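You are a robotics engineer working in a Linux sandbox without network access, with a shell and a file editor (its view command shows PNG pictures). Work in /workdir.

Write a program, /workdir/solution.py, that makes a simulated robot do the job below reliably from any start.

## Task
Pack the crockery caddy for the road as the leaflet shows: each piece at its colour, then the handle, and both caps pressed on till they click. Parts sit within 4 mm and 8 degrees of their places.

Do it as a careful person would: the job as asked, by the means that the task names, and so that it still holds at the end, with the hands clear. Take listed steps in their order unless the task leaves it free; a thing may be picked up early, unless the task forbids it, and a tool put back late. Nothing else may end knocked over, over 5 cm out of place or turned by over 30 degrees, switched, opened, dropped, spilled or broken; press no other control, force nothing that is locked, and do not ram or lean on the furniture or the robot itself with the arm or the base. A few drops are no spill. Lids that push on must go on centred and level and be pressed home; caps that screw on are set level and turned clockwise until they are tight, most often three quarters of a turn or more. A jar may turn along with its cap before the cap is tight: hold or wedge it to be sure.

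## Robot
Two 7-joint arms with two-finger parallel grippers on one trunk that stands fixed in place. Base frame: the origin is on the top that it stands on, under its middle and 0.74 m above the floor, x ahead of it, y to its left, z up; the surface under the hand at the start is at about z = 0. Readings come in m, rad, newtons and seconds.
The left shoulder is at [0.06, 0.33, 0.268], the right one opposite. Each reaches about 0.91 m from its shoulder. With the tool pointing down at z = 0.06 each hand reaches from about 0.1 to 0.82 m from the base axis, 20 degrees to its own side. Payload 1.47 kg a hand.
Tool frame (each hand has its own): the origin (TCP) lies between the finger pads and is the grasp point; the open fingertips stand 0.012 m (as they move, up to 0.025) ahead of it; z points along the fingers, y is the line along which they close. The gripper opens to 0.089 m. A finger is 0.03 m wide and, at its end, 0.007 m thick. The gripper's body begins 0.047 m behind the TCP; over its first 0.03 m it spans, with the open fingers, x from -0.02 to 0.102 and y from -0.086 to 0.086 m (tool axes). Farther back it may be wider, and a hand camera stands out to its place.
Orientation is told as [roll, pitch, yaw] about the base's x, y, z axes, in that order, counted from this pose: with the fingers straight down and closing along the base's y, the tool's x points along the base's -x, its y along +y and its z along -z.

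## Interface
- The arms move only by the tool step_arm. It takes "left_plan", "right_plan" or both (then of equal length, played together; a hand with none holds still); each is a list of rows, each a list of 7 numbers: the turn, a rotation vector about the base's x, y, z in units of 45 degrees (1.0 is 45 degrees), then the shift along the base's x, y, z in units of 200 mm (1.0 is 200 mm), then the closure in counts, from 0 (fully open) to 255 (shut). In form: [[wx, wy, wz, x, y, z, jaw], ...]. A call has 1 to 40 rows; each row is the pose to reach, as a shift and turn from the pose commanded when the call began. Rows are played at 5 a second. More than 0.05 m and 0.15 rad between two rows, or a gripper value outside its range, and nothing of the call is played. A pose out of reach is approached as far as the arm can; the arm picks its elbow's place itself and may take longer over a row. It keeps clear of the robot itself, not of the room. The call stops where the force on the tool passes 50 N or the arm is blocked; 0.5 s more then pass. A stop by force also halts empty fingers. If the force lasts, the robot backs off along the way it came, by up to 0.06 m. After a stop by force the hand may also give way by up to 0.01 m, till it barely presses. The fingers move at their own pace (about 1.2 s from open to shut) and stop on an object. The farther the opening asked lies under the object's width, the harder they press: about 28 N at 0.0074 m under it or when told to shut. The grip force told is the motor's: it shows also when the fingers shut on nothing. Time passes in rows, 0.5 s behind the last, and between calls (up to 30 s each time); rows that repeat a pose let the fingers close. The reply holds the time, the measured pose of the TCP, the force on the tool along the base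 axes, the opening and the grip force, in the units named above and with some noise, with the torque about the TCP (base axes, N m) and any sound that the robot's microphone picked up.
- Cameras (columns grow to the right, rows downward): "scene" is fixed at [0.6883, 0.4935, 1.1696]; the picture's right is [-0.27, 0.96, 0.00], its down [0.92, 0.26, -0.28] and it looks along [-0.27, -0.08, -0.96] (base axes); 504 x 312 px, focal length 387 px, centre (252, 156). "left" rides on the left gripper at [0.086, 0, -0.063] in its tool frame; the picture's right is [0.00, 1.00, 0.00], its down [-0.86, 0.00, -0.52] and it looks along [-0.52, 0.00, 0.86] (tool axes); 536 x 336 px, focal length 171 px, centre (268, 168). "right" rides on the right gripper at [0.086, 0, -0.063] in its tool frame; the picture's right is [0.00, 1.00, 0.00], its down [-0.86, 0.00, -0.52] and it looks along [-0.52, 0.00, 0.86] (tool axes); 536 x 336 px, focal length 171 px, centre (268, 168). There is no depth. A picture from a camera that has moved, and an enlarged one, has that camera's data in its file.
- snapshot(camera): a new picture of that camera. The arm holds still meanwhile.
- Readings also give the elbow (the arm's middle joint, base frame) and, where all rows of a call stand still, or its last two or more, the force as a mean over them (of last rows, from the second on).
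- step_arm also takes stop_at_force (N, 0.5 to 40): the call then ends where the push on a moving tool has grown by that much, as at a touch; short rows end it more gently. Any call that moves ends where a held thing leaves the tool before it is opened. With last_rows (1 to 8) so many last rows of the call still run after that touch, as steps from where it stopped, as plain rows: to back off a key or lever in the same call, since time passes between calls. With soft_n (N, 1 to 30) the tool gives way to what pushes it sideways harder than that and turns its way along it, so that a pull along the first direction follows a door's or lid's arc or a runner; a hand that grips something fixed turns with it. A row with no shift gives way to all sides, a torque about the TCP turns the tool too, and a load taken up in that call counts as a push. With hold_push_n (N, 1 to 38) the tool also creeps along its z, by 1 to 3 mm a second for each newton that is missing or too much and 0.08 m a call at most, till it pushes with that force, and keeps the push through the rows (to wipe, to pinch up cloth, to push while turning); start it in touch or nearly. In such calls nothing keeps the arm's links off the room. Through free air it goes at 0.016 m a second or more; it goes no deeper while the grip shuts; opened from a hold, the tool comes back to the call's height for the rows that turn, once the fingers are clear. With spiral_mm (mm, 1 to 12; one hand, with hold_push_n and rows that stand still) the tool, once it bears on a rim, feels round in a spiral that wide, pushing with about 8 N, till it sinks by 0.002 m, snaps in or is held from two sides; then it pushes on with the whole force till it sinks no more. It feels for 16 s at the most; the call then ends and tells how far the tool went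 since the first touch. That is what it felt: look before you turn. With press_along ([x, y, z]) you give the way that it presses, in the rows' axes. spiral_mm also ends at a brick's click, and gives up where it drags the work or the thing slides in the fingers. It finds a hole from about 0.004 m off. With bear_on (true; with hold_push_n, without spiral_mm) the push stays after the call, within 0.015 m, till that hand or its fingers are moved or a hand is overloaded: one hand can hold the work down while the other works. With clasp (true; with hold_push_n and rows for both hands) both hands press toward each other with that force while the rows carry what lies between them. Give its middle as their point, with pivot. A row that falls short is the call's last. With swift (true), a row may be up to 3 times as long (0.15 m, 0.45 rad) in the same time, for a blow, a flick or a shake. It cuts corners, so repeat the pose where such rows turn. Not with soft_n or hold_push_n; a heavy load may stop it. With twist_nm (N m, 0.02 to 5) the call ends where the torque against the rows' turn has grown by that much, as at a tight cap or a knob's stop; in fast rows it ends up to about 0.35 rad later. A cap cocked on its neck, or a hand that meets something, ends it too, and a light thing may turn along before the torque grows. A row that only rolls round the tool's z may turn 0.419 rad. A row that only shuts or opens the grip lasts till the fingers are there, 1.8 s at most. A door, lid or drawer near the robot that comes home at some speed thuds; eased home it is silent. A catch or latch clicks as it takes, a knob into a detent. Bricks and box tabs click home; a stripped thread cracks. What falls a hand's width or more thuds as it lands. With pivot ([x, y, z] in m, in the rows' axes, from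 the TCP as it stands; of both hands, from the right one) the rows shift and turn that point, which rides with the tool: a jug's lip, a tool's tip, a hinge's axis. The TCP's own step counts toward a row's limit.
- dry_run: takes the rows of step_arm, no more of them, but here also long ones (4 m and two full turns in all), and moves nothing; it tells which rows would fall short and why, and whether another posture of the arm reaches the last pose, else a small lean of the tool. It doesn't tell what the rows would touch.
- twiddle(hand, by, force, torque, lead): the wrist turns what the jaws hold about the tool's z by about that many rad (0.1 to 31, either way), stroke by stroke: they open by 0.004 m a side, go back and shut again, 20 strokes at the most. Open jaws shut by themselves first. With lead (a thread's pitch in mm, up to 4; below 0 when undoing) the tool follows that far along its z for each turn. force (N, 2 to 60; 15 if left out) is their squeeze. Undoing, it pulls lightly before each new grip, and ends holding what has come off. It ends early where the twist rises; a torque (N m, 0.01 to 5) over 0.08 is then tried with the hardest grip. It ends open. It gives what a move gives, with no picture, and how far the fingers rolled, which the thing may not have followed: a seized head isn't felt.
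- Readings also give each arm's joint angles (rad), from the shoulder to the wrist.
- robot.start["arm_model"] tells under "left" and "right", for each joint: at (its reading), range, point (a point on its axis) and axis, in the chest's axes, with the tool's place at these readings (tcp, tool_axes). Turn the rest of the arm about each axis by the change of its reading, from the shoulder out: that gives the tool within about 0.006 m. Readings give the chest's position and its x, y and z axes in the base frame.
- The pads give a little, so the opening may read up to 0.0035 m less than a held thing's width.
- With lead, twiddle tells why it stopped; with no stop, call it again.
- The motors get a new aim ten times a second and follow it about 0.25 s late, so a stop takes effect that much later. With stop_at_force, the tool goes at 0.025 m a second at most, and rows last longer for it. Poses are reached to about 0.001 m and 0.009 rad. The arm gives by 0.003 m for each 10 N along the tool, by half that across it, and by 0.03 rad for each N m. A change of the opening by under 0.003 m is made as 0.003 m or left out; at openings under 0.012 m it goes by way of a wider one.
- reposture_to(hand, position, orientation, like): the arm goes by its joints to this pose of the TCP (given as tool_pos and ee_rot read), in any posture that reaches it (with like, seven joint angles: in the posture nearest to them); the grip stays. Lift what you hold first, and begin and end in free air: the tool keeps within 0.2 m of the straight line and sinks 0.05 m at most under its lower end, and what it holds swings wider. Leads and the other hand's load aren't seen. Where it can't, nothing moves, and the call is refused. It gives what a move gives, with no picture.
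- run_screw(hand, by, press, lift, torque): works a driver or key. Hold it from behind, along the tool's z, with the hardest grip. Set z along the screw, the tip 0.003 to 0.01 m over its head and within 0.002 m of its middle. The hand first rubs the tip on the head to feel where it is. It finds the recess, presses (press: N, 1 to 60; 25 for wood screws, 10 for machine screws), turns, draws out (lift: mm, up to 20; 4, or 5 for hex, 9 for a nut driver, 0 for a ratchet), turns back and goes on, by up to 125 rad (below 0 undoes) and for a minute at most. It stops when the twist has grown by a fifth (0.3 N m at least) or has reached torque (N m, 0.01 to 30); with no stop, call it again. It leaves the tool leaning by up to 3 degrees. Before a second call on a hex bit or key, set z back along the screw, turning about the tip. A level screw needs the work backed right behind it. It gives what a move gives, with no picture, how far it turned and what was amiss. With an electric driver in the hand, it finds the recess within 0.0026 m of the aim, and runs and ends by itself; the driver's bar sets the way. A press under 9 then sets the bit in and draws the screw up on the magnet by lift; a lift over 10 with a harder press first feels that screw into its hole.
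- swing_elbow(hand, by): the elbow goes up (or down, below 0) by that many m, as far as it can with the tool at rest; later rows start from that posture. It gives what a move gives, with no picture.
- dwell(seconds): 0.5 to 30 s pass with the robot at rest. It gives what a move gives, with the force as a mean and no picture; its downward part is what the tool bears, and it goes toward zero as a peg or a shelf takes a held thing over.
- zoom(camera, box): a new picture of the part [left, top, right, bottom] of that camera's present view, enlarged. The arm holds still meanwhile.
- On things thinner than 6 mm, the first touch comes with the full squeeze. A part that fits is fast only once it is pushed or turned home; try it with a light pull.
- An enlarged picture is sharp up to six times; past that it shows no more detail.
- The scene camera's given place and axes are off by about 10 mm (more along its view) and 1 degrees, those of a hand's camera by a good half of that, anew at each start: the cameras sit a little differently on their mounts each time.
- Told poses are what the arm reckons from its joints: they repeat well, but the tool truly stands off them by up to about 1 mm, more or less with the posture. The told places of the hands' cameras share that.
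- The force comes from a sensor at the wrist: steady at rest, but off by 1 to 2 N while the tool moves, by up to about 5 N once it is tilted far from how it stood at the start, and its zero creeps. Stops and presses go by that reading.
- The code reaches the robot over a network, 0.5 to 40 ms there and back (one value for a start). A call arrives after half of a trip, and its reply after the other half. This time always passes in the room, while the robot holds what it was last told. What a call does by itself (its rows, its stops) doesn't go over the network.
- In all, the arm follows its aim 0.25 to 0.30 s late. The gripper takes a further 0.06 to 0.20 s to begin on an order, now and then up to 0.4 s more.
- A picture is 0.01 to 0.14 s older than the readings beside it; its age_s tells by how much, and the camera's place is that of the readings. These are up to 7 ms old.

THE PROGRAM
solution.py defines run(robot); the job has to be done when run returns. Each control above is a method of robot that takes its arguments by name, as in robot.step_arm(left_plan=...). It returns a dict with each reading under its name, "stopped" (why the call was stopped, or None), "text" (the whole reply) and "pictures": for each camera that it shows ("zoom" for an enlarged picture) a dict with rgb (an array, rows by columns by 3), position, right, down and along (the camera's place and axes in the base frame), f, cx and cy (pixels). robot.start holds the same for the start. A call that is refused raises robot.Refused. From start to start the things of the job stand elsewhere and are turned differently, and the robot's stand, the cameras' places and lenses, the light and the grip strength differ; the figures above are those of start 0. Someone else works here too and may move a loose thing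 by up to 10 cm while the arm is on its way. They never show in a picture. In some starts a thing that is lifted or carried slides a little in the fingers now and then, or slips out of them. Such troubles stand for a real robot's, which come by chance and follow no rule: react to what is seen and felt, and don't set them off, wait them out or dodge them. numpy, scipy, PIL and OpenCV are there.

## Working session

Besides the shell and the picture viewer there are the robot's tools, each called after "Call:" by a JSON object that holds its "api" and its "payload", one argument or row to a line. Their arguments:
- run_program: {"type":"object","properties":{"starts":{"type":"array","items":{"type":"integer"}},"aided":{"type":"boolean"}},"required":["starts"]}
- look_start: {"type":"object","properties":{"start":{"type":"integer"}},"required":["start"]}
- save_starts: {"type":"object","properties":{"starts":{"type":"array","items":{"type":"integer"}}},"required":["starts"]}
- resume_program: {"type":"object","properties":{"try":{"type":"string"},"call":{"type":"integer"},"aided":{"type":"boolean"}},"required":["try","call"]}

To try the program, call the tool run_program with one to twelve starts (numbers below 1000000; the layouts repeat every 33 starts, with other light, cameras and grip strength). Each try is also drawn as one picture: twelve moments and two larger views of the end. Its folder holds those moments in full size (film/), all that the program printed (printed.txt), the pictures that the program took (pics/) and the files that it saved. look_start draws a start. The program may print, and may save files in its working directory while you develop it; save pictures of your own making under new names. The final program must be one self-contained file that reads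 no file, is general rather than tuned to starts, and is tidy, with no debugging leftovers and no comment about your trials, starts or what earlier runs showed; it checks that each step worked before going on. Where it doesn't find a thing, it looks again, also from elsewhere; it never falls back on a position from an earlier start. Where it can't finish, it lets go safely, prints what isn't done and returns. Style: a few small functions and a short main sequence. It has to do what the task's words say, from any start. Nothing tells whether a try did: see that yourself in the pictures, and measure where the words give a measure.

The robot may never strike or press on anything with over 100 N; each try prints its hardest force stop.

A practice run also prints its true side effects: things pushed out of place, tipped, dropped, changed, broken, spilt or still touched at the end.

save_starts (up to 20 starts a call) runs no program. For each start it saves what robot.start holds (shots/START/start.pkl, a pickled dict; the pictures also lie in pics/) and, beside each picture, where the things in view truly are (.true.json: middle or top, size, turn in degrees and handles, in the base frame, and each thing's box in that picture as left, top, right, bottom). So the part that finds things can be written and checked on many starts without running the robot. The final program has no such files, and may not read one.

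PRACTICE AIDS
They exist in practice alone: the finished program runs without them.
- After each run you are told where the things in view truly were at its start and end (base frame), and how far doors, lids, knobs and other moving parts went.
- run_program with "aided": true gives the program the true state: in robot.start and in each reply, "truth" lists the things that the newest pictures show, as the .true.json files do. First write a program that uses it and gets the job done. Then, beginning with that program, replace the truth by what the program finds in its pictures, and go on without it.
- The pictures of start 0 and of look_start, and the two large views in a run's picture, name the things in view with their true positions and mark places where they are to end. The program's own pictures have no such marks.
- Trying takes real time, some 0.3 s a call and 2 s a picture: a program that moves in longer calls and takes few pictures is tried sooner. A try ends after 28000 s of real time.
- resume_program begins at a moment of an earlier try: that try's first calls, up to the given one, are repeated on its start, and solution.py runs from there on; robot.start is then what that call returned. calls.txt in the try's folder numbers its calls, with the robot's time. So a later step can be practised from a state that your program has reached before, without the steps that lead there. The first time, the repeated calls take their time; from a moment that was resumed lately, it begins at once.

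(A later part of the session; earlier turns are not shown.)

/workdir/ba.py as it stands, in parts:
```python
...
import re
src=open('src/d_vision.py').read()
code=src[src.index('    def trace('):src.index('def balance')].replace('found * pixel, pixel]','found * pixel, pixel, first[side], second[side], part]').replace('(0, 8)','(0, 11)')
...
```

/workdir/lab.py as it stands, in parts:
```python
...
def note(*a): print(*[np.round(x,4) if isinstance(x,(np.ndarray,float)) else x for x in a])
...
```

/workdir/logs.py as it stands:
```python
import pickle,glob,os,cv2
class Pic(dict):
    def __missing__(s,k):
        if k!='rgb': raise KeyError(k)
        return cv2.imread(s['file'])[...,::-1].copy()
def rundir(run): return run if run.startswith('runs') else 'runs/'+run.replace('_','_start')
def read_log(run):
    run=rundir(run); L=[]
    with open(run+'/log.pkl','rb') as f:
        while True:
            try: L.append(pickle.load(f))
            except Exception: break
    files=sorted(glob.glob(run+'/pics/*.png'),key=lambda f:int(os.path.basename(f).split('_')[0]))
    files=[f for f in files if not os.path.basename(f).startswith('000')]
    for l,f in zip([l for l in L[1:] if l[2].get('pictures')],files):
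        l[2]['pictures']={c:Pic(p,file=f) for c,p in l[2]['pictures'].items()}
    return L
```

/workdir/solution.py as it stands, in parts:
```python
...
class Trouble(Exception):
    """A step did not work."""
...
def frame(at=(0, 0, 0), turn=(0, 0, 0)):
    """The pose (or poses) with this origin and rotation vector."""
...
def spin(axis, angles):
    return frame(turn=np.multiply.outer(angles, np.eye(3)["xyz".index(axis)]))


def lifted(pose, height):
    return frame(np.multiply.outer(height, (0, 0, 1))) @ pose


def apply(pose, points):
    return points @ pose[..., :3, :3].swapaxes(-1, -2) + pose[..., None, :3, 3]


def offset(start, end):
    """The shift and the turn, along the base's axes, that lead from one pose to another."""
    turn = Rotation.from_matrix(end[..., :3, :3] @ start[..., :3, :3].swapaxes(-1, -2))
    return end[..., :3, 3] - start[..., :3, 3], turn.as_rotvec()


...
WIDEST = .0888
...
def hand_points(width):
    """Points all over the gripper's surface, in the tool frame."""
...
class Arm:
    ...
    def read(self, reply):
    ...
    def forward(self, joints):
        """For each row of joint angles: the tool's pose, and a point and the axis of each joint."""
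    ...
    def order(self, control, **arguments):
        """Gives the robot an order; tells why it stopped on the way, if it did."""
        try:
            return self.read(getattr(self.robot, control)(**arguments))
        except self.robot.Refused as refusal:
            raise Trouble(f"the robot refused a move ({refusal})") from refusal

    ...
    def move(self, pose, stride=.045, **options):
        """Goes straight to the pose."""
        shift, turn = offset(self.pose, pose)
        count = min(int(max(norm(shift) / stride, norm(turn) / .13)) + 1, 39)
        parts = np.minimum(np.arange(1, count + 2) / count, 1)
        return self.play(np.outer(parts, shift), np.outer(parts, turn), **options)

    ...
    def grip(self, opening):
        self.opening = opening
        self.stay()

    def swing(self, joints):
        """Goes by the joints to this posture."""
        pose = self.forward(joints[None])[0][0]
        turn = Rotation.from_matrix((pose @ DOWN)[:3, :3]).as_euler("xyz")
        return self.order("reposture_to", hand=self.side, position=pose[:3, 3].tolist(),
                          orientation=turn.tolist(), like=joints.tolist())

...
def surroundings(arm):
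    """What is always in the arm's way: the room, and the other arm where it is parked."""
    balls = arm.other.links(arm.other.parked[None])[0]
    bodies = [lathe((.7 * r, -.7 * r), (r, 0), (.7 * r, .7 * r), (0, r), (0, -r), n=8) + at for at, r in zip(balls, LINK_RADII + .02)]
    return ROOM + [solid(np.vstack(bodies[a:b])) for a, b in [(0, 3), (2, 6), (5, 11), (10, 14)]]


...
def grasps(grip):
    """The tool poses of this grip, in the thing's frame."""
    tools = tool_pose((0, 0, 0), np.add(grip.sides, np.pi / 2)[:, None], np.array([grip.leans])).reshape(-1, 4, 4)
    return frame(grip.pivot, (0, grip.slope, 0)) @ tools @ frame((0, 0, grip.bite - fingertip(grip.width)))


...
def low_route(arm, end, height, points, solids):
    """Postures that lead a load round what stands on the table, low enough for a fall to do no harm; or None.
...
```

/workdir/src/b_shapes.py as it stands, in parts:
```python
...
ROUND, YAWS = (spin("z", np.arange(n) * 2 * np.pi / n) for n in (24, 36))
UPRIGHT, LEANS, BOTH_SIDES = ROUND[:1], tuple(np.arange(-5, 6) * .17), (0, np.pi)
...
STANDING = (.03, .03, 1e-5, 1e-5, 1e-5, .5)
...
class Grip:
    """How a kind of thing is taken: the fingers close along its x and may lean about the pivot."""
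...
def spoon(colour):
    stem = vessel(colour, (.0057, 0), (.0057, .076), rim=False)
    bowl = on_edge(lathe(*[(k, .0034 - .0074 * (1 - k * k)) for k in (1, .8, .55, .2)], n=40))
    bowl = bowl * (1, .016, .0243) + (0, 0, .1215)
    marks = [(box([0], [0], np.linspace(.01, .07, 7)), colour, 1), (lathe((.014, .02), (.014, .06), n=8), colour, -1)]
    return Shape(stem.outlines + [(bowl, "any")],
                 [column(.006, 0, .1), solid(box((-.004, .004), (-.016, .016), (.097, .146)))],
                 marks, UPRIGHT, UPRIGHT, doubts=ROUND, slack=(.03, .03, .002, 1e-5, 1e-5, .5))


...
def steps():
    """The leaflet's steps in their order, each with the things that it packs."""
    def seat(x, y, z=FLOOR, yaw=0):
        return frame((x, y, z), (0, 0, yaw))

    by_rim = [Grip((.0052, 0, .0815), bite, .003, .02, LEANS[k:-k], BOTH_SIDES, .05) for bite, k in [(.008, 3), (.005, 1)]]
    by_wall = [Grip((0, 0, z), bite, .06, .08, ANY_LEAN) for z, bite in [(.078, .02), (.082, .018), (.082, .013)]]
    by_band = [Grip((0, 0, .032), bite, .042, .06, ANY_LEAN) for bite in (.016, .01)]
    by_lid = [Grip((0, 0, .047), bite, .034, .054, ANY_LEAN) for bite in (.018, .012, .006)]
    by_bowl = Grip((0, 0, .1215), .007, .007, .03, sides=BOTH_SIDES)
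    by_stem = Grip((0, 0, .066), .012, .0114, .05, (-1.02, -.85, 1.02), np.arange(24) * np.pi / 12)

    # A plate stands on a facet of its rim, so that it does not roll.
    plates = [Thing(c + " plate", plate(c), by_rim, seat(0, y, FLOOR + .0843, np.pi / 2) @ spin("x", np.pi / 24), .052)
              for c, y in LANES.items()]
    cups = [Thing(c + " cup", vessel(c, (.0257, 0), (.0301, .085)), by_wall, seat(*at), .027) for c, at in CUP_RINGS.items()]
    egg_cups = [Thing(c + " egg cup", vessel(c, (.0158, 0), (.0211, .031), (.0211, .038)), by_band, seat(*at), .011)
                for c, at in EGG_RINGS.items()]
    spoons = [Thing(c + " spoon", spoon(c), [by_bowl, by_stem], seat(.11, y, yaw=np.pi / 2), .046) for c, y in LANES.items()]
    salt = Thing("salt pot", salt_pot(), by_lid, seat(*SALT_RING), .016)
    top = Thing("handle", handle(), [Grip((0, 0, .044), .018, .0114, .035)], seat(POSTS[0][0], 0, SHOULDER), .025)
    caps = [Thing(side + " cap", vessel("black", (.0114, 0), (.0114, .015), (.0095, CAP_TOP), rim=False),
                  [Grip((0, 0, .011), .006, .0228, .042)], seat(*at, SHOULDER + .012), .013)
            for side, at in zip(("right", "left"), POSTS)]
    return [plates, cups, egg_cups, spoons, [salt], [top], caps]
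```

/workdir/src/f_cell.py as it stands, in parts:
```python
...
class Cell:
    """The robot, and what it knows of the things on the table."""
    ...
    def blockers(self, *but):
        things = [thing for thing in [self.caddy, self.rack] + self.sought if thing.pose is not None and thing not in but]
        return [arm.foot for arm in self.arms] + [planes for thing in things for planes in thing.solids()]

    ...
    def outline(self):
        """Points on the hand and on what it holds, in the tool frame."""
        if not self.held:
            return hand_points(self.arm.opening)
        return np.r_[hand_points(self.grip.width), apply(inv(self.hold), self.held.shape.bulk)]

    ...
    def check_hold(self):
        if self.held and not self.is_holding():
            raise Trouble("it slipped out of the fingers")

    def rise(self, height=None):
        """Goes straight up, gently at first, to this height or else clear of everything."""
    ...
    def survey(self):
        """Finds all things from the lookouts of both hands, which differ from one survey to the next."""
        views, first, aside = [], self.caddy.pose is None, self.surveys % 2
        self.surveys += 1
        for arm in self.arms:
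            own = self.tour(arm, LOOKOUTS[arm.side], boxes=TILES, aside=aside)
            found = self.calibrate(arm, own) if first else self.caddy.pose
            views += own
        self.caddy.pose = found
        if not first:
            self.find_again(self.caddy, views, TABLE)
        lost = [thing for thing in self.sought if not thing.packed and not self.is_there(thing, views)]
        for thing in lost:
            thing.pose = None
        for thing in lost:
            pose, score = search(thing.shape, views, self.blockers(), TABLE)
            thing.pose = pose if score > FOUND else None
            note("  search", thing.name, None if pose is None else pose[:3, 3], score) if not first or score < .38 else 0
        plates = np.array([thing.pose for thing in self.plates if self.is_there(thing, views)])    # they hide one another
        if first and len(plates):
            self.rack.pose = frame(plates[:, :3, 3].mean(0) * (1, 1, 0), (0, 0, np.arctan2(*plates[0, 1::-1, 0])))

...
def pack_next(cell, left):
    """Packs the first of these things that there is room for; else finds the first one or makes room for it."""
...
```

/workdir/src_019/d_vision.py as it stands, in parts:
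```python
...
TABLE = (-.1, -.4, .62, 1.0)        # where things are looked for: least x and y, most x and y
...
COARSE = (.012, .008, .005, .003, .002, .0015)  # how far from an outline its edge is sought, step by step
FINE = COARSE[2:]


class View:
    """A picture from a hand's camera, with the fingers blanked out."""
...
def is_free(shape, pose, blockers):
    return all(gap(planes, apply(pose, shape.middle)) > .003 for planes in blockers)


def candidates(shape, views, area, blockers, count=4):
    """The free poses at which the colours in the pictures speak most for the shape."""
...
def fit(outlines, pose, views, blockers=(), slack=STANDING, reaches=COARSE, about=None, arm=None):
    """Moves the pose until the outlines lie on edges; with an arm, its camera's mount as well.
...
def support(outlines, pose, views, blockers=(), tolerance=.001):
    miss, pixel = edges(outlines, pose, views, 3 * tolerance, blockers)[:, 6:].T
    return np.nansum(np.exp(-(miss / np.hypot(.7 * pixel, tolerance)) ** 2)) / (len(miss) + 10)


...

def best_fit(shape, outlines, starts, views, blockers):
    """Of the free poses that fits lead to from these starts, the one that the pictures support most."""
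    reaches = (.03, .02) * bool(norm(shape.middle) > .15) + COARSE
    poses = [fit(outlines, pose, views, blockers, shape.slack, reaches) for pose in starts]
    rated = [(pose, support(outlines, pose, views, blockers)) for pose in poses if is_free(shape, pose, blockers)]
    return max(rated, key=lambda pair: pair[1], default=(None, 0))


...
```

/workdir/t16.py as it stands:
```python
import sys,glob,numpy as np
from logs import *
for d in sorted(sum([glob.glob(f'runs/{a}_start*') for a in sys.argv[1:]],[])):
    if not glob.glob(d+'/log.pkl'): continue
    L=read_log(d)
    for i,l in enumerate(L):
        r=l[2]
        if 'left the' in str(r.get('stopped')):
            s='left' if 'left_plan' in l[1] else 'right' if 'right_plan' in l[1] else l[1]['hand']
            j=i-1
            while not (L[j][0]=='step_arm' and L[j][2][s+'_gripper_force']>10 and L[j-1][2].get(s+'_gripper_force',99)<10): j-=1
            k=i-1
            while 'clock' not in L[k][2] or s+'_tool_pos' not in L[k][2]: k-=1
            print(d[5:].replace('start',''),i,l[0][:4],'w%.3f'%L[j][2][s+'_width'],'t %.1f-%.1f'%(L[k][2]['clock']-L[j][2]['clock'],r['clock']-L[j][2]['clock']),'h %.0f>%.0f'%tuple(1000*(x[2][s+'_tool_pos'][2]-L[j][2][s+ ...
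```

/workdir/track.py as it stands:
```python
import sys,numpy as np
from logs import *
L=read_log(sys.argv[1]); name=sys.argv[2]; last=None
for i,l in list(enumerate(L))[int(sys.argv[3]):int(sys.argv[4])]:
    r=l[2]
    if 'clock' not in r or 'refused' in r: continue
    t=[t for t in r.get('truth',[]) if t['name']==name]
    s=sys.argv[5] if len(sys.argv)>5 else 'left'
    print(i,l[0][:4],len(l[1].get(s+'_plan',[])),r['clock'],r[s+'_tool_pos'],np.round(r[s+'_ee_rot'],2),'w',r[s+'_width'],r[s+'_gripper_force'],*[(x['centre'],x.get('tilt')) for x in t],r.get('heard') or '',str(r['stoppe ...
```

```bash
cd /workdir; export OMP_NUM_THREADS=1; python slides.py 020; python score.py 020; python t16.py 020; grep -h ' low ' runs/020_start46/notes.txt runs/020_start16/notes.txt| cut -c1-100; cat stats.py | head -30; python stats.py 020
```

```text
020_start16 yplate -4 t14 h70; bplate -6 t15 h68; rc cup -5 t22 h51
020_start45 gplate OUT t1 h30
020_start46 rspoon -4 t12 h70; yspoon -4 t36 h12; bspoon -3 t19 h11
020_start50 yspoon -7 t13 h69
Counter({'plate': 19, 'cup': 17, 'egg': 16, 'spoon': 16})
 16 (-1.4 -1.4|2.0 l0) (1.7 -1.4|2.2 l1) (-0.2 -1.4|1.4 l0) (-0.1 -1.4|1.4 l0) others max 1.3 spoon tilt [0, 0, 0, 0]
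 45 (1.5 -2.1|2.6 l0) (1.5 -2.1|2.6 l0) (1.4 -2.1|2.5 l0) (0.3 -2.1|2.2 l1) others max 1.3 spoon tilt [0, 0, 0, 0]
 46 (1.1 -2.2|2.4 l0) (2.1 -2.2|3.0 l0) (1.1 -2.2|2.4 l0) (0.1 -2.2|2.2 l0) others max 1.5 spoon tilt [0, 0, 0, 0]
 50 (-1.1 -2.4|2.6 l0) (-2.1 -1.4|2.5 l-1) (-1.1 -2.4|2.6 l0) (-1.1 -2.4|2.6 l0) others max 1.4 spoon tilt [0, 0, 0, 0]
020_45 160 step w0.003 t 0.0-1.4 h 0>30 xy 1 stopped in row 5 (left None
 246   low [35, 97, 81, 111, 85, 55, 51, 67, 74]
 283   low [35, 63, 143]
 312   low [34, 104, 104, 85, 122]
 344   low [34, 35, 35, 40, 67, 74]
 401   low [34, 72, 58]
 431   low [34, 51, 58]
 460   low [34, 80, 80, 93, 93]
 492   low [34, 83, 55, 58, 58]
 547   low [34, 35, 80, 84, 93]
 579   low [35, 46, 47, 93]
 625   low [35, 35, 80, 93]
 656   low [35, 35, 80, 93]
 711   low [35, 35, 34, 80, 79, 149]
 761   low [103, 188, 246]
 809   low [34, 52, 35, 35, 36, 127, 246]
 869   low [75, 127, 259]
 300   low [35, 113, 111, 97, 40, 55, 51, 68, 167]
 337   low [34, 49, 48, 67, 75]
 405   low [34, 69, 69, 69, 54, 51, 51, 121]
 440   low [35, 35, 122]
 495   low [36, 59]
 525   low [34, 72, 72, 58, 59]
 558   low [34, 35, 41, 89, 87, 59]
 591   low [34, 74, 54, 91, 59]
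 647   low [34, 35, 35, 35, 52, 51, 94, 94]
 683   low [34, 35, 35, 52, 94]
 716   low [35, 42, 93, 94]
 749   low [35, 35, 52, 94]
 803   low [35, 35, 44, 44, 52, 149, 149]
 852   low [34, 188, 247]
 908   low [34, 42, 80, 240, 259]
 996   low [119, 259]
import sys,glob,re
for d in sorted(glob.glob(f'runs/{sys.argv[1]}_start*'),key=lambda d:int(d.split('start')[1])):
    cur=None; out=[]; taps=0; last=''
    for l in open(d+'/notes.txt'):
        m=re.match(r' *(\d+) (\w[\w ]*?) [\d.]+ (left|right) tilt',l)
        if m: cur=m[2]
        w=l.split()
        if w[1]=='ease': eases=globals().get('eases',0)+1; peak=max(globals().get('peak',0),sum(float(x)**2 for x in re.findall(r'\[(.*?)\]',l)[1].split()[:2])**.5); continue
        if globals().get('eases'): out.append(f'{w[0]} {cur} ease{eases} F{peak:.0f}'); eases=peak=0
        if w[1]=='tap': taps+=1; continue
        if taps: out.append(f'{w[0]} {cur} taps{taps}'); taps=0
        if w[1]=='spiral': out.append(f'{w[0]} {cur} spiral'+re.search(r'\[.*?\]',l)[0])
        if w[1]=='push' and w[-1]=='True': out.append('click'+re.findall(r'\[.*?\]',l)[1])
        if w[1] in('TROUBLE','MISPLACED','ASIDE','doubt'): out.append(re.sub(r' +',' ',l.strip())[:90])
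        if w[-1]=='TAKEN':
            v=[float(x) for x in re.search(r'\[(.*?)\] ([\d.]+)',l)[1].split()]; t=float(re.search(r'\] ([\d.]+)',l)[1])
            if max(map(abs,v))>2.2 or t>2: out.append(f'{w[0]} {cur} slid{[round(x) for x in v]}t{t:.0f}')
    print(d.split('start')[1]+':','; '.join(out)[:int(sys.argv[2]) if len(sys.argv)>2 else 700])
16: 231 MISPLACED blue plate; 316 red cup slid[0, -1, -5]t0; 349 blue cup slid[0, -1, -12]t0; 365 blue cup ease10 F1; 385 blue cup taps10; 388 blue cup ease2 F3; 450 green cup slid[0, 0, 4]t0; 875 handle ease9 F3; 936 right cap ease10 F0; 938 right cap taps1; 946 right cap ease7 F3; click[-1.3 -4.2 26.2]; 1016 left cap ease7 F3; click[-3.9 0.3 23.8]
45: 160 TROUBLE green plate it slipped out of the fingers; 362 red cup slid[0, 0, 3]t0; 402 blue cup slid[9, -4, 6]t7; 411 blue cup slid[-7, 6, 2]t6; 436 doubt yellow cup 0.061 0.845 [38.5 48.1 -0.0]; 771 green spoon slid[0, -1, -3]t0; 787 green spoon ease10 F1; 789 green spoon taps1; 837 blue spoon ease10 F1; 839 blue spoon taps1; 987 right cap slid[1, 0, 3]t0; click[-1.6 -4.6 20.9]; 1056 left cap ease4 F3; click[-4.3 -2.8 24.6]
46: 324 yellow cup slid[2, 0, 1]t2; 559 red spoon slid[0, 0, -7]t0; 606 yellow spoon ease10 F3; 608 yellow spoon taps1; 730 salt pot ease2 F1; 830 right cap ease3 F1; click[-0.8 -2.6 10.2]; 884 left cap ease1 F0; click[-4.7 -0.4 25.2]
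50: 231 MISPLACED blue plate; 388 yellow cup slid[2, -2, 3]t1; 490 doubt yellow egg cup 0.015 0.824 [61.8 51.7 -0.0]; 653 red spoon ease10 F1; 655 red spoon taps1; 685 yellow spoon slid[0, -1, -7]t0; 806 salt pot slid[0, -1, -2]t0; 812 salt pot ease2 F2; 923 right cap ease3 F1; click[-4.0 1.1 18.7]; 975 left cap ease5 F3; click[-2.4 -0.9 17.2]
```

```bash
cd /workdir; export OMP_NUM_THREADS=1; grep -h -A0 TAKEN runs/020_start*/notes.txt | cut -c1-130; echo; grep -h TAKEN runs/019_start*/notes.txt runs/018_start*/notes.txt | cut -c1-130 | awk '{ if ($0 !~ /\[ ?-?0\.[0-9]* -?0\.[0-9]* -?0\.[0-9]*\] 0.000/) print}' | head -50; cat mkhold.py holds.py | head -60; sed -n '/^ 3[2-9]/p' runs/020_start16/notes.txt | grep -v tap | head -40 | cut -c1-110
```

```text
 316   hold [-0.2 -0.6 -4.9] 0.000 [0.167 0.136] [0.719 0.535] TAKEN
--
 349   hold [0.1 -0.7 -11.5] 0.000 [0.089 0.071] [0.914 0.916] TAKEN
--
 450   hold [-0.4 -0.0 3.6] 0.000 [0.164 0.113] [0.465 0.422] TAKEN
--
 504   hold [-0.354 0.163 0.486] 0.000 [0.471 0.457] [0.675 0.684] TAKEN
--
 603   hold [-0.408 0.212 0.806] 0.000 [0.519 0.377] [0.824 0.820] TAKEN
--
 662   hold [-0.1 -1.0 -0.1] 0.000 [0.431 0.401] [0.683 0.692] TAKEN
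--
 760   hold [-0.088 -0.466 0.633] 0.000 [0.567 0.585] [0.687 0.705] TAKEN
--
 817   hold [-0.551 -0.862 -0.479] 0.456 [0.575 0.689] [0.841 0.816] TAKEN
--
 362   hold [0.1 -0.0 2.6] 0.000 [0.218 0.238] [0.477 0.581] TAKEN
--
 402   hold [0.9 1.9 2.1] 0.000 [0.065 0.068] [0.667 0.658] TAKEN
 402   hold [8.9 -3.8 5.6] 6.830 [0.667 0.658] [0.810 0.819] TAKEN
--
 411   hold [-7.0 5.6 1.5] 5.959 [0.698 0.766] [0.927 0.914] TAKEN
--
 771   hold [0.0 -0.8 -2.8] 0.000 [0.384 0.491] [0.671 0.670] TAKEN
--
 939   hold [1.5 -0.3 -0.5] 0.000 [0.191 0.187] [0.481 0.459] TAKEN
--
 987   hold [1.0 0.0 3.1] 0.000 [0.097 0.140] [0.633 0.657] TAKEN
--
 262   hold [1.2 -0.6 -0.4] 0.000 [0.331 0.364] [0.501 0.561] TAKEN
--
 293   hold [1.1 -0.1 0.4] 0.000 [0.504 0.368] [0.762 0.528] TAKEN
--
 324   hold [2.4 -0.2 1.2] 1.814 [0.537 0.537] [0.771 0.806] TAKEN
--
 357   hold [0.5 -0.4 -1.1] 0.000 [0.272 0.343] [0.548 0.580] TAKEN
--
 559   hold [-0.0 -0.4 -7.0] 0.000 [0.354 0.423] [0.558 0.580] TAKEN
--
 667   hold [1.0 0.2 -2.1] 0.480 [0.540 0.571] [0.703 0.705] TAKEN
--
 313   hold [-1.8 -1.3 0.9] 1.723 [0.394 0.380] [0.571 0.633] TAKEN
--
 349   hold [-0.756 0.288 0.032] 0.000 [0.785 0.768] [0.930 0.930] TAKEN
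--
 388   hold [2.5 -1.5 3.0] 1.078 [0.275 0.390] [0.796 0.793] TAKEN
--
 419   hold [0.270 -0.644 -0.728] 0.000 [0.429 0.433] [0.596 0.610] TAKEN
--
 637   hold [0.115 -0.665 -0.398] 0.000 [0.498 0.490] [0.678 0.678] TAKEN
--
 685   hold [-0.1 -1.0 -7.0] 0.000 [0.425 0.345] [0.701 0.689] TAKEN
--
 718   hold [-0.026 0.811 0.809] 0.000 [0.521 0.512] [0.754 0.729] TAKEN
--
 806   hold [-0.0 -0.7 -2.3] 0.000 [0.209 0.351] [0.652 0.685] TAKEN
--
 862   hold [-0.827 -0.508 0.095] 0.000 [0.501 0.491] [0.793 0.775] TAKEN

 110   hold [-0.4 -0.8 -1.8] 0.000 [0.459 0.314] [0.693 0.683] TAKEN
 442   hold [-0.0 -0.1 4.6] 0.000 [0.221 0.144] [0.589 0.505] TAKEN
 673   hold [-0.0 -1.3 -4.3] 0.000 [0.390 0.303] [0.749 0.629] TAKEN
 763   hold [0.1 -0.4 -4.9] 0.000 [0.404 0.471] [0.656 0.686] TAKEN
 877   hold [0.2 -0.6 -1.3] 0.000 [0.300 0.326] [0.491 0.507] TAKEN
 993   hold [-0.0 -0.1 2.0] 0.000 [0.133 0.125] [0.738 0.720] TAKEN
 460   hold [0.3 -0.6 2.0] 0.000 [0.250 0.202] [0.588 0.377] TAKEN
 626   hold [0.0 -1.0 -2.9] 0.000 [0.432 0.450] [0.711 0.652] TAKEN
 772   hold [1.6 -0.0 0.7] 0.000 [0.185 0.248] [0.490 0.489] TAKEN
 815   hold [1.1 -0.0 1.3] 0.000 [0.291 0.434] [0.657 0.575] TAKEN
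 499   hold [-0.4 0.1 -2.6] 1.628 [0.680 0.673] [0.844 0.877] TAKEN
 535   hold [-0.5 -0.8 1.2] 0.000 [0.659 0.625] [0.862 0.862] TAKEN
 731   hold [0.1 -1.2 0.3] 0.000 [0.378 0.399] [0.609 0.648] TAKEN
1035   hold [-0.9 -0.1 -1.1] 0.000 [0.349 0.414] [0.655 0.647] TAKEN
1088   hold [-1.4 -0.5 0.3] 0.000 [0.514 0.516] [0.829 0.804] TAKEN
 654   hold [0.1 -0.6 -1.6] 0.000 [0.557 0.547] [0.738 0.692] TAKEN
 254   hold [0.3 -0.2 -13.0] 0.000 [0.112 0.090] [0.502 0.718] TAKEN
 468   hold [0.7 -1.4 5.0] 0.000 [0.093 0.071] [0.534 0.226] TAKEN
 681   hold [0.1 -0.7 -7.8] 0.000 [0.407 0.416] [0.683 0.644] TAKEN
 415   hold [0.2 0.2 -1.6] 0.000 [0.155 0.278] [0.447 0.619] TAKEN
 668   hold [2.0 0.2 -2.0] 0.799 [0.493 0.518] [0.706 0.683] TAKEN
 591   hold [0.0 -1.1 0.1] 0.000 [0.370 0.447] [0.605 0.568] TAKEN
 653   hold [-0.1 -0.5 -2.4] 0.000 [0.612 0.432] [0.785 0.613] TAKEN
 688   hold [-0.954 -0.485 0.387] 0.575 [0.539 0.583] [0.784 0.749] TAKEN
 835   hold [0.1 -0.1 -1.5] 0.000 [0.329 0.328] [0.684 0.675] TAKEN
 674   hold [-0.1 1.2 -1.5] 0.000 [0.374 0.385] [0.653 0.766] TAKEN
 839   hold [0.2 0.6 1.4] 0.000 [0.599 0.536] [0.735 0.706] TAKEN
 545   hold [0.3 -0.3 -2.0] 0.000 [0.474 0.446] [0.647 0.719] TAKEN
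 582   hold [0.1 -0.1 -1.2] 0.000 [0.354 0.271] [0.558 0.636] TAKEN
 694   hold [0.2 0.0 3.3] 0.000 [0.132 0.097] [0.573 0.366] TAKEN
 777   hold [0.1 -0.8 -2.1] 0.000 [0.439 0.414] [0.643 0.593] TAKEN
 837   hold [-0.0 0.4 -3.0] 0.000 [0.446 0.471] [0.742 0.699] TAKEN
 796   hold [-0.0 1.1 -0.5] 0.000 [0.409 0.362] [0.712 0.682] TAKEN
 825   hold [0.1 0.5 -4.5] 0.000 [0.424 0.399] [0.751 0.741] TAKEN
 317   hold [-2.1 0.9 -0.2] 1.204 [0.438 0.460] [0.700 0.677] TAKEN
 799   hold [-1.3 -0.2 1.5] 0.000 [0.280 0.289] [0.768 0.769] TAKEN
 845   hold [-1.3 -0.3 -0.4] 0.000 [0.503 0.609] [0.689 0.739] TAKEN
 576   hold [-0.0 1.7 -1.8] 0.000 [0.251 0.297] [0.741 0.715] TAKEN
 611   hold [-0.1 1.1 -0.4] 0.000 [0.349 0.351] [0.724 0.699] TAKEN
 260   hold [0.979 -0.479 0.492] 0.235 [0.438 0.437] [0.565 0.648] TAKEN
 321   hold [2.1 -1.1 0.9] 2.169 [0.621 0.633] [0.790 0.782] TAKEN
 495   hold [0.0 0.7 4.1] 0.000 [0.065 0.110] [0.568 0.566] TAKEN
 585   hold [0.689 -0.549 -0.127] 0.108 [0.612 0.637] [0.736 0.791] TAKEN
 648   hold [1.1 -0.3 -1.0] 0.475 [0.573 0.616] [0.708 0.741] TAKEN
 758   hold [2.8 0.8 0.9] 0.000 [0.132 0.138] [0.543 0.616] TAKEN
 758   hold [3.8 1.1 0.1] 2.952 [0.543 0.616] [0.777 0.786] TAKEN
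 505   hold [1.2 0.0 3.8] 0.000 [0.090 0.097] [0.267 0.306] TAKEN
 505   hold [1.6 -2.0 4.6] 2.702 [0.267 0.306] [0.623 0.625] TAKEN
 536   hold [1.1 -0.2 -0.1] 0.956 [0.523 0.558] [0.689 0.717] TAKEN
 650   hold [0.5 1.4 0.3] 0.000 [0.509 0.362] [0.645 0.549] TAKEN
"""Replays runs with the code that made them and saves the state at each in-hand look."""
import sys,pickle,types,numpy as np,os
from logs import *
run=rundir(sys.argv[1]); src=open(run+'/solution.py').read().split('# ================================================================ practice')[0]
G={'note':lambda *a:None,'__name__':'m'}; sys.modules['m']=types.ModuleType('m'); exec(src,G)
class Stop(Exception): pass
class Replay:
    class Refused(Exception): pass
    def __init__(s): s.L=read_log(run); s.start=s.L[0][2]; s.i=0
    def __getattr__(s,name):
        def call(**k):
            s.i+=1
            if s.i>=len(s.L) or s.L[s.i][0]!=name: raise Stop(s.i,name)
            if 'refused' in s.L[s.i][2]: raise s.Refused(s.L[s.i][2]['refused'])
            return s.L[s.i][2]
        return call
r=Replay(); S=[]
def spy(name):
    f=getattr(G['Cell'],name)
    def g(c,*a,**k):
        S.append(dict(what=name,i=r.i,side=c.arm.side,held=c.held and c.held.name,hold=c.hold,bias=c.bias,origin=c.origin,grip=c.grip and c.grip.width,
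            cal={x.side:(x.gain,x.mount) for x in c.arms},poses={t.name:t.pose for t in [c.caddy,c.rack]+c.sought},packed=[t.name for t in c.parts if t.packed]))
        out=f(c,*a,**k); S[-1]['end']=r.i
        return out
    setattr(G['Cell'],name,g)
for n in sys.argv[2:]: spy(n)
try: G['run'](r)
except Stop as e: print('parted',e)
print(run,r.i,len(r.L),len(S)); pickle.dump(S,open(f'v/states_{os.path.basename(run)}.pkl','wb'))
from lab import *
import re
def episodes(run):
    """(name, [snapshot ids while held])"""
    notes=[l for l in open(run+'/notes.txt')]
    eps=[];cur=None
    for l in notes:
        m=re.match(r' *(\d+) (\S.*?) (\d+\.\d+|inf) (left|right) tilt (\S+)',l)
        if m: cur=dict(name=m[2],side=m[4],tilt=float(m[5]),ids=[],notes=[]); eps.append(cur)
        m=re.match(r' *(\d+)   (bias|hold|there) (.*)',l)
        if m and cur and (m[2]!='there' or (not cur['ids'] and cur['name'] in m[3])): cur['ids'].append(int(m[1])); cur['notes'].append(m[2]+' '+m[3][:6])
    return eps
if __name__=='__main__':
  for run in sys.argv[1:]:
    L=read_log(run); robot=types.SimpleNamespace(start=L[0][2]); A={s:Arm(robot,s) for s in('left','right')}
    print(run)
    for e in episodes(run):
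        out=[];p0=None
        for i,n in list(zip(e['ids'],e['notes']))[1:]:
            a=A[e['side']]; a.read([l[2] for l in L[i-8:i+1] if 'left_ee_rot' in l[2]][-1]); t=[x for x in L[i][2]['truth'] if x['name'].replace('picnic ','')==e['name']]
            if not t: out.append('--'); continue
            p=apply(inv(a.pose),np.array([t[0]['centre']]))[0]*1000
            if p0 is None: p0=p
            d=p-p0
            out.append(('(%.0f %.0f %.0f t%d)'%(*d,t[0]['tilt']) if norm(d)>1.9 else '.')+(n[5:9] if n.startswith('hold') and float(n[5:9])>3 else ''))
        if any(o not in('.','--') for o in out): print('  ',e['name'],int(e['tilt']),e['ids'][1:2],' '.join(out))
 322 blue cup 3.509 left tilt 48.701
 332   there blue cup [-1.4 -0.5 -0.0] 0.922
 335   width 58.000 60.000 [-0.7 1.2 -0.4]
 337   bias [0.022 -0.676 -0.833] [-0.038 -0.677 -0.003] 0.943
 337   low [34, 49, 48, 67, 75]
 349   hold [0.1 -0.7 -11.5] 0.000 [0.089 0.071] [0.914 0.916] TAKEN
 349   hold [0.6 -4.9 -10.7] 3.031 [0.914 0.916] [0.933 0.931] 
 349   caddy [-0.9 2.2 -0.6] 0.740
 352   down [0.5 0.6 22.4] [0.2 2.4 -0.7]
 353   ease [0.4 0.9 22.3] [-0.5 0.0 4.2]
 354   ease [0.4 0.9 22.3] [-0.5 0.1 4.2]
 355   ease [0.4 0.9 22.3] [-0.5 0.2 4.1]
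 356   ease [0.5 1.0 22.3] [-0.5 0.2 4.0]
 357   ease [0.6 1.5 21.9] [-1.1 -0.1 7.2]
 358   ease [0.3 1.1 22.0] [0.7 0.1 4.2]
 359   ease [0.3 1.1 22.0] [0.7 0.2 4.2]
 360   ease [0.3 1.5 21.9] [-0.5 0.1 4.1]
 361   ease [0.4 1.6 21.9] [-0.5 0.1 4.0]
 362   ease [0.1 1.5 22.0] [-0.1 0.3 6.9]
 385   down [-0.2 3.8 17.4] [-0.5 3.9 -0.9]
 386   ease [-0.1 3.7 17.1] [-1.6 2.1 1.7]
 387   ease [-0.8 4.5 16.0] [-0.4 2.2 3.0]
 388   down [-1.1 3.8 0.1] [0.7 2.9 -1.0]
 391 yellow cup 2.731 left tilt -38.961
```

```bash
cd /workdir; export OMP_NUM_THREADS=1; python track.py 020_16 "blue picnic cup" 333 353 | cut -c1-140;  python track.py 020_45 "blue picnic cup" 388 414 | cut -c1-140; grep -A3 'blue cup.*tilt' runs/020_start45/notes.txt; grep -e '^ 40[0-9]' -e '^ 41[0-9]' -e '^ 39' runs/020_start45/notes.txt | cut -c1-100
```

```text
333 step 2 422.7 [0.5086, 0.5627, 0.1206] [0.01 0.85 3.09] w 0.08 0.2 ([0.511, 0.562, 0.043], 0)  
334 step 2 425.1 [0.5091, 0.5625, 0.0777] [-0.    0.86  3.08] w 0.08 0.0 ([0.511, 0.562, 0.043], 0)  
335 step 3 426.9 [0.5095, 0.5622, 0.078] [-0.01  0.85  3.08] w 0.058 27.7 ([0.511, 0.562, 0.043], 0)  
338 step 5 430.2 [0.5098, 0.5616, 0.1083] [-0.01  0.85  3.08] w 0.058 27.9 ([0.511, 0.561, 0.073], 0)  
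339 step 2 431.1 [0.5087, 0.5625, 0.1132] [-0.01  0.85  3.08] w 0.058 27.6 ([0.51, 0.562, 0.078], 0)  
340 repo 0 432.2 [0.4802, 0.4996, 0.1271] [-0.01  0.85  2.83] w 0.058 27.7 ([0.482, 0.498, 0.091], 0)  
341 repo 0 433.2 [0.4203, 0.4797, 0.1256] [-0.01  0.85  2.62] w 0.058 27.5 ([0.422, 0.478, 0.09], 0)  
342 repo 0 434.8 [0.2605, 0.4604, 0.1452] [0.   0.85 2.05] w 0.058 3.0 ([0.262, 0.455, 0.1], 6)  
343 repo 0 435.7 [0.2188, 0.4239, 0.1528] [-0.01  0.85  1.83] w 0.058 27.9 ([0.22, 0.418, 0.107], 6)  
347 step 2 437.6 [0.22, 0.423, 0.1291] [-0.01  0.85  1.83] w 0.058 27.4 ([0.221, 0.417, 0.084], 6)  
350 step 2 439.2 [0.219, 0.4278, 0.1289] [-0.01  0.85  1.82] w 0.058 27.7 ([0.22, 0.422, 0.084], 6)  
351 step 3 440.4 [0.219, 0.4277, 0.129] [-0.01  0.85  1.82] w 0.058 28.3 ([0.22, 0.422, 0.084], 6)  
352 step 18 442.3 [0.2189, 0.4275, 0.1199] [-0.    0.85  1.82] w 0.058 27.8 ([0.22, 0.422, 0.075], 6)  stopped in row 7 (left hand): the for
388 repo 0 464.5 [0.4399, 0.6194, 0.1612] [ 0.01  0.68 -1.87] w 0.058 22.2 ([0.439, 0.618, 0.13], 1)  
389 repo 0 465.8 [0.4201, 0.5996, 0.1611] [ 0.    0.68 -2.12] w 0.058 22.8 ([0.42, 0.598, 0.13], 2)  
390 repo 0 468.0 [0.4002, 0.5798, 0.1611] [ 0.    0.68 -2.37] w 0.058 22.4 ([0.399, 0.579, 0.13], 2)  
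391 repo 0 469.3 [0.3994, 0.5598, 0.1989] [ 0.    0.68 -2.53] w 0.058 23.0 ([0.399, 0.559, 0.168], 1)  
392 repo 0 470.8 [0.3804, 0.5399, 0.1988] [ 0.01  0.68 -2.78] w 0.058 22.1 ([0.379, 0.539, 0.168], 1)  
393 repo 0 472.1 [0.3601, 0.5204, 0.1991] [ 0.01  0.68 -3.05] w 0.058 22.7 ([0.359, 0.52, 0.168], 1)  
394 repo 0 473.6 [0.3196, 0.4799, 0.1992] [0.01 0.68 2.7 ] w 0.058 23.3 ([0.319, 0.48, 0.168], 2)  
395 repo 0 475.1 [0.2405, 0.4402, 0.2174] [0.01 0.68 1.83] w 0.058 22.4 ([0.24, 0.441, 0.186], 2)  
396 repo 0 476.1 [0.2193, 0.4257, 0.2166] [0.   0.68 1.57] w 0.058 22.0 ([0.22, 0.426, 0.186], 2)  
400 step 3 480.6 [0.2198, 0.4248, 0.1303] [0.01 0.68 1.57] w 0.058 22.2 ([0.22, 0.426, 0.1], 2)  
403 step 5 484.2 [0.22, 0.425, 0.1604] [0.01 0.68 1.57] w 0.058 22.8 ([0.22, 0.426, 0.13], 2)  
404 step 4 485.6 [0.2199, 0.4245, 0.2534] [0.01 0.68 1.57] w 0.058 22.6 ([0.22, 0.425, 0.223], 2)  
405 repo 0 486.5 [0.218, 0.4243, 0.2532] [0.12 0.61 1.38] w 0.058 22.6 ([0.216, 0.428, 0.223], 6)  
409 step 4 492.7 [0.217, 0.4241, 0.1249] [0.12 0.6  1.38] w 0.058 22.9 ([0.215, 0.428, 0.095], 6)  
412 step 4 496.1 [0.217, 0.4245, 0.1554] [0.12 0.6  1.38] w 0.058 22.8 ([0.215, 0.428, 0.125], 6)  
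413 step 4 497.5 [0.217, 0.4239, 0.2528] [0.12 0.6  1.38] w 0.058 22.0 ([0.215, 0.428, 0.222], 6)  
 368 blue cup 4.062 left tilt 38.961
 379   there blue cup [-0.446 -0.205 -0.001] 0.945
 382   width 58.300 60.000 [-1.7 0.7 0.2]
 384   bias [-0.059 -0.451 -0.699] [-0.243 -0.312 -0.002] 0.932
 402   hold [0.9 1.9 2.1] 0.000 [0.065 0.068] [0.667 0.658] TAKEN
 402   hold [8.9 -3.8 5.6] 6.830 [0.667 0.658] [0.810 0.819] TAKEN
 402   low [176, 179]
 411   hold [-1.5 0.5 2.3] 0.000 [0.698 0.766] [0.785 0.799] 
 411   hold [-7.0 5.6 1.5] 5.959 [0.698 0.766] [0.927 0.914] TAKEN
 411   low [177, 180]
```

```bash
cd /workdir; cp -r src src_020; python - <<'E'
p='src/d_vision.py'; s=open(p).read()
old=s[s.index("def best_fit("):]
new='''def best_fit(shape, outlines, starts, views, blockers, slack):
    """Of the free poses that fits lead to from these starts, the one that the pictures support most."""
    reaches = (.03, .02) * bool(norm(shape.middle) > .15) + COARSE
    poses = [fit(outlines, pose, views, blockers, slack, reaches) for pose in starts]
    rated = [(pose, support(outlines, pose, views, blockers)) for pose in poses if is_free(shape, pose, blockers)]
    return max(rated, key=lambda pair: pair[1], default=(None, 0))


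def search(shape, views, blockers, area):
    """The pose within the area at which the pictures show the shape best, and how well they do."""
    wide = [view for view in views if view.wide]
    plain = shape.outlines if shape.doubts is None else shape.outlines[:1]
    pose, score = best_fit(shape, plain, candidates(shape, wide, area, blockers), wide, blockers, shape.slack)
    if pose is None or shape.doubts is None:
        return pose, score
    pose = max(pose @ shape.doubts, key=lambda pose: support(shape.outlines[1:], pose, views, blockers, .0015))
    twins = pose @ shape.doubts[::len(shape.doubts) // 2]
    pose = max((fit(shape.outlines, twin, views, blockers, shape.slack, FINE) for twin in twins),
               key=lambda pose: support(shape.outlines[1:], pose, views, blockers))
    return pose, support(shape.outlines, pose, wide, blockers)


def search_fallen(shape, views, blockers):
    """The same for a thing that has fallen: first on its side on the table, then anyhow on something else."""
    wide, core = [view for view in views if view.wide], shape.marks[0][0].mean(0, keepdims=True)
    rests = np.vstack([lifted(shape.falls, height) for height in (0, .015, .03, .05)])
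    spots = [apply(pose, core)[0] for pose in candidates(replace(shape, rests=rests), wide, TABLE, blockers, 3)]
    lying = [frame((spot - apply(fall, core)[0]) * (1, 1, 0)) @ fall for spot in spots for fall in shape.falls]
    anyhow = [frame(spot) @ tumble @ frame(-core[0]) for spot in spots for tumble in TUMBLES]
    for starts, slack in [(lying, STANDING), (anyhow, FREE)]:
        yield best_fit(shape, shape.outlines, starts, wide, blockers, slack)
'''
s=s.replace(old,new)
s=s.replace("FINE = COARSE[2:]\n","""FINE = COARSE[2:]
FREE = (.03, .03, .03, .5, .5, .5)
TUMBLES = np.vstack([ROUND[::n] @ spin("y", tilt) for n, tilt in [(24, 0), (4, .7), (2, 1.57), (4, 2.4), (24, np.pi)]])
""")
open(p,'w').write(s)

p='src/b_shapes.py'; s=open(p).read()
s=s.replace("marks, UPRIGHT, UPRIGHT, doubts=ROUND, slack=(.03, .03, .002, 1e-5, 1e-5, .5))",
"""marks, UPRIGHT, UPRIGHT, doubts=ROUND, slack=(.03, .03, .002, 1e-5, 1e-5, .5),
                 falls=np.vstack([ROUND @ frame((0, 0, .0057), (0, side, 0)) for side in (np.pi / 2, -np.pi / 2)]))""")
s=s.replace("""    by_band = [""","""    by_wall.append(Grip((0, 0, .03), .016, .0545, .075, (-2.5, -2.3, 2.3, 2.5)))      # for a cup that is upside down
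    by_band = [""")
s=s.replace("""np.arange(24) * np.pi / 12)
""","""np.arange(24) * np.pi / 12)
    off_table = [Grip((0, 0, .055), bite, .0114, .03, (-lean, lean), (np.pi / 2, -np.pi / 2)) for bite, lean in [(-.004, 1.02), (-.008, .85)]]
""")
s=s.replace("[by_bowl, by_stem], seat","[by_bowl, by_stem, *off_table], seat")
open(p,'w').write(s)

p='src/f_cell.py'; s=open(p).read()
s=s.replace("""            pose, score = search(thing.shape, views, self.blockers(), TABLE)
""","""            pose, score = search(thing.shape, views, self.blockers(), TABLE)
            if not first and thing.shape.falls is not None:
                for fallen in search_fallen(thing.shape, views, self.blockers()):
                    note("  fallen", thing.name, score, fallen[1], None if fallen[0] is None else fallen[0][:3, 2:].T)
                    pose, score = fallen if fallen[1] > score + .08 else (pose, score)
""")
open(p,'w').write(s)
E
cat > src/x_drop.py <<'E'


# ================================================================ practice: own test drops, to try the recovery
_rng = np.random.default_rng(int(_time.time() * 1000) % 100000)
_dropped = set()
_travel = Cell.travel
def _travel_drop(self, posture, height=None):
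    thing = self.held
    if not height or thing.name in _dropped or not any(k in thing.name for k in DROPS) or _rng.random() > DROP_CHANCE:
        return _travel(self, posture, height)
    _dropped.add(thing.name)
    arm, points, solids = self.arm, self.outline(), self.blockers(self.held) + surroundings(self.arm)
    low = low_route(arm, posture, height, points, solids)
    if not low:
        return _travel(self, posture, height)
    tools = arm.forward(np.array(low))[0]
    self.rise(tools[0, 2, 3])
    lengths = norm(np.diff(tools[:, :3, 3], axis=0), axis=1) + .03
    k = _rng.choice(len(lengths), p=lengths / lengths.sum())
    for stop in low[1:k + 1]:
        arm.swing(stop); self.check_hold()
    shift, turn = offset(arm.pose, tools[k + 1])
    n = int(max(norm(shift) / .03, norm(turn) / .12)) + 2
    at = _rng.integers(0, n)
    parts = np.minimum(np.arange(1, at + 5) / n, 1)
    jaw = round(255 * (1 - (self.grip.width + .005) / WIDEST))
    rows = [np.r_[p * turn / (np.pi / 4), p * shift / .2].tolist() + [jaw if j >= at else 255] for j, p in enumerate(parts)]
    arm.order("step_arm", **{arm.side + "_plan": rows})
    note("DROP", thing.name, arm.pose[:3, 3] * 1000, apply(arm.pose, points)[:, 2].min() * 1000)
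    arm.move(lifted(arm.pose, .03)) if False else None
    arm.opening = self.grip.loose; arm.move(lifted(arm.pose, .04)); arm.grip(0)
    raise Trouble("test drop")
Cell.travel = _travel_drop
def do_step(cell, step):
    if step[0] is cell.handle: raise Trouble("end of test")
    for _ in range(4 * len(step) + 2):
        for thing in [t for t in step if not t.packed and (t.troubles > 2 or t.pose is None and t.troubles)]:
            note("GIVEN UP", thing.name); print("GIVEN UP", thing.name); step.remove(thing)
            if thing.pose is None: cell.sought.remove(thing)
        left = [thing for thing in step if not thing.packed]
        if not left: return
        pack_next(cell, left)
DROPS, DROP_CHANCE = ("cup", "spoon", "salt"), 1
E
cat >> src/x_drop.py <<'E'
_dropped.update(["red egg cup", "blue egg cup"])
E
./build.sh; cat src/x_drop.py >> solution.py; grep -n "sides" src/*.py | grep -i grip; python - <<'E'
from lab import *
sp=steps()[3][0]
for g in sp.grips[2:]:
    for f in sp.shape.falls[[0,24]]:
        T=f@grasps(g); ok=T[:,2,2]<-.5
        print(np.degrees(np.arccos(-T[ok,2,2])).round(), apply(T[ok],hand_points(g.opening))[...,2].min(1), apply(T[ok],hand_points(g.width))[...,2].min(1),abs(T[ok,2,1]).round(2))
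E
```

```text
1512 solution.py
src/b_shapes.py:183:    by_bowl = Grip((0, 0, .1215), .007, .007, .03, sides=BOTH_SIDES)
src/e_plan.py:57:    tools = tool_pose((0, 0, 0), np.add(grip.sides, np.pi / 2)[:, None], np.array([grip.leans])).reshape(-1, 4, 4)
[32. 32.] [0.0015 0.0015] [0.0013 0.0013] [0. 0.]
[32. 32.] [0.0015 0.0015] [0.0013 0.0013] [0. 0.]
[41. 41.] [-0.0023  0.002 ] [-0.0023  0.0018] [0. 0.]
[41. 41.] [ 0.002  -0.0023] [ 0.0018 -0.0023] [0. 0.]
```

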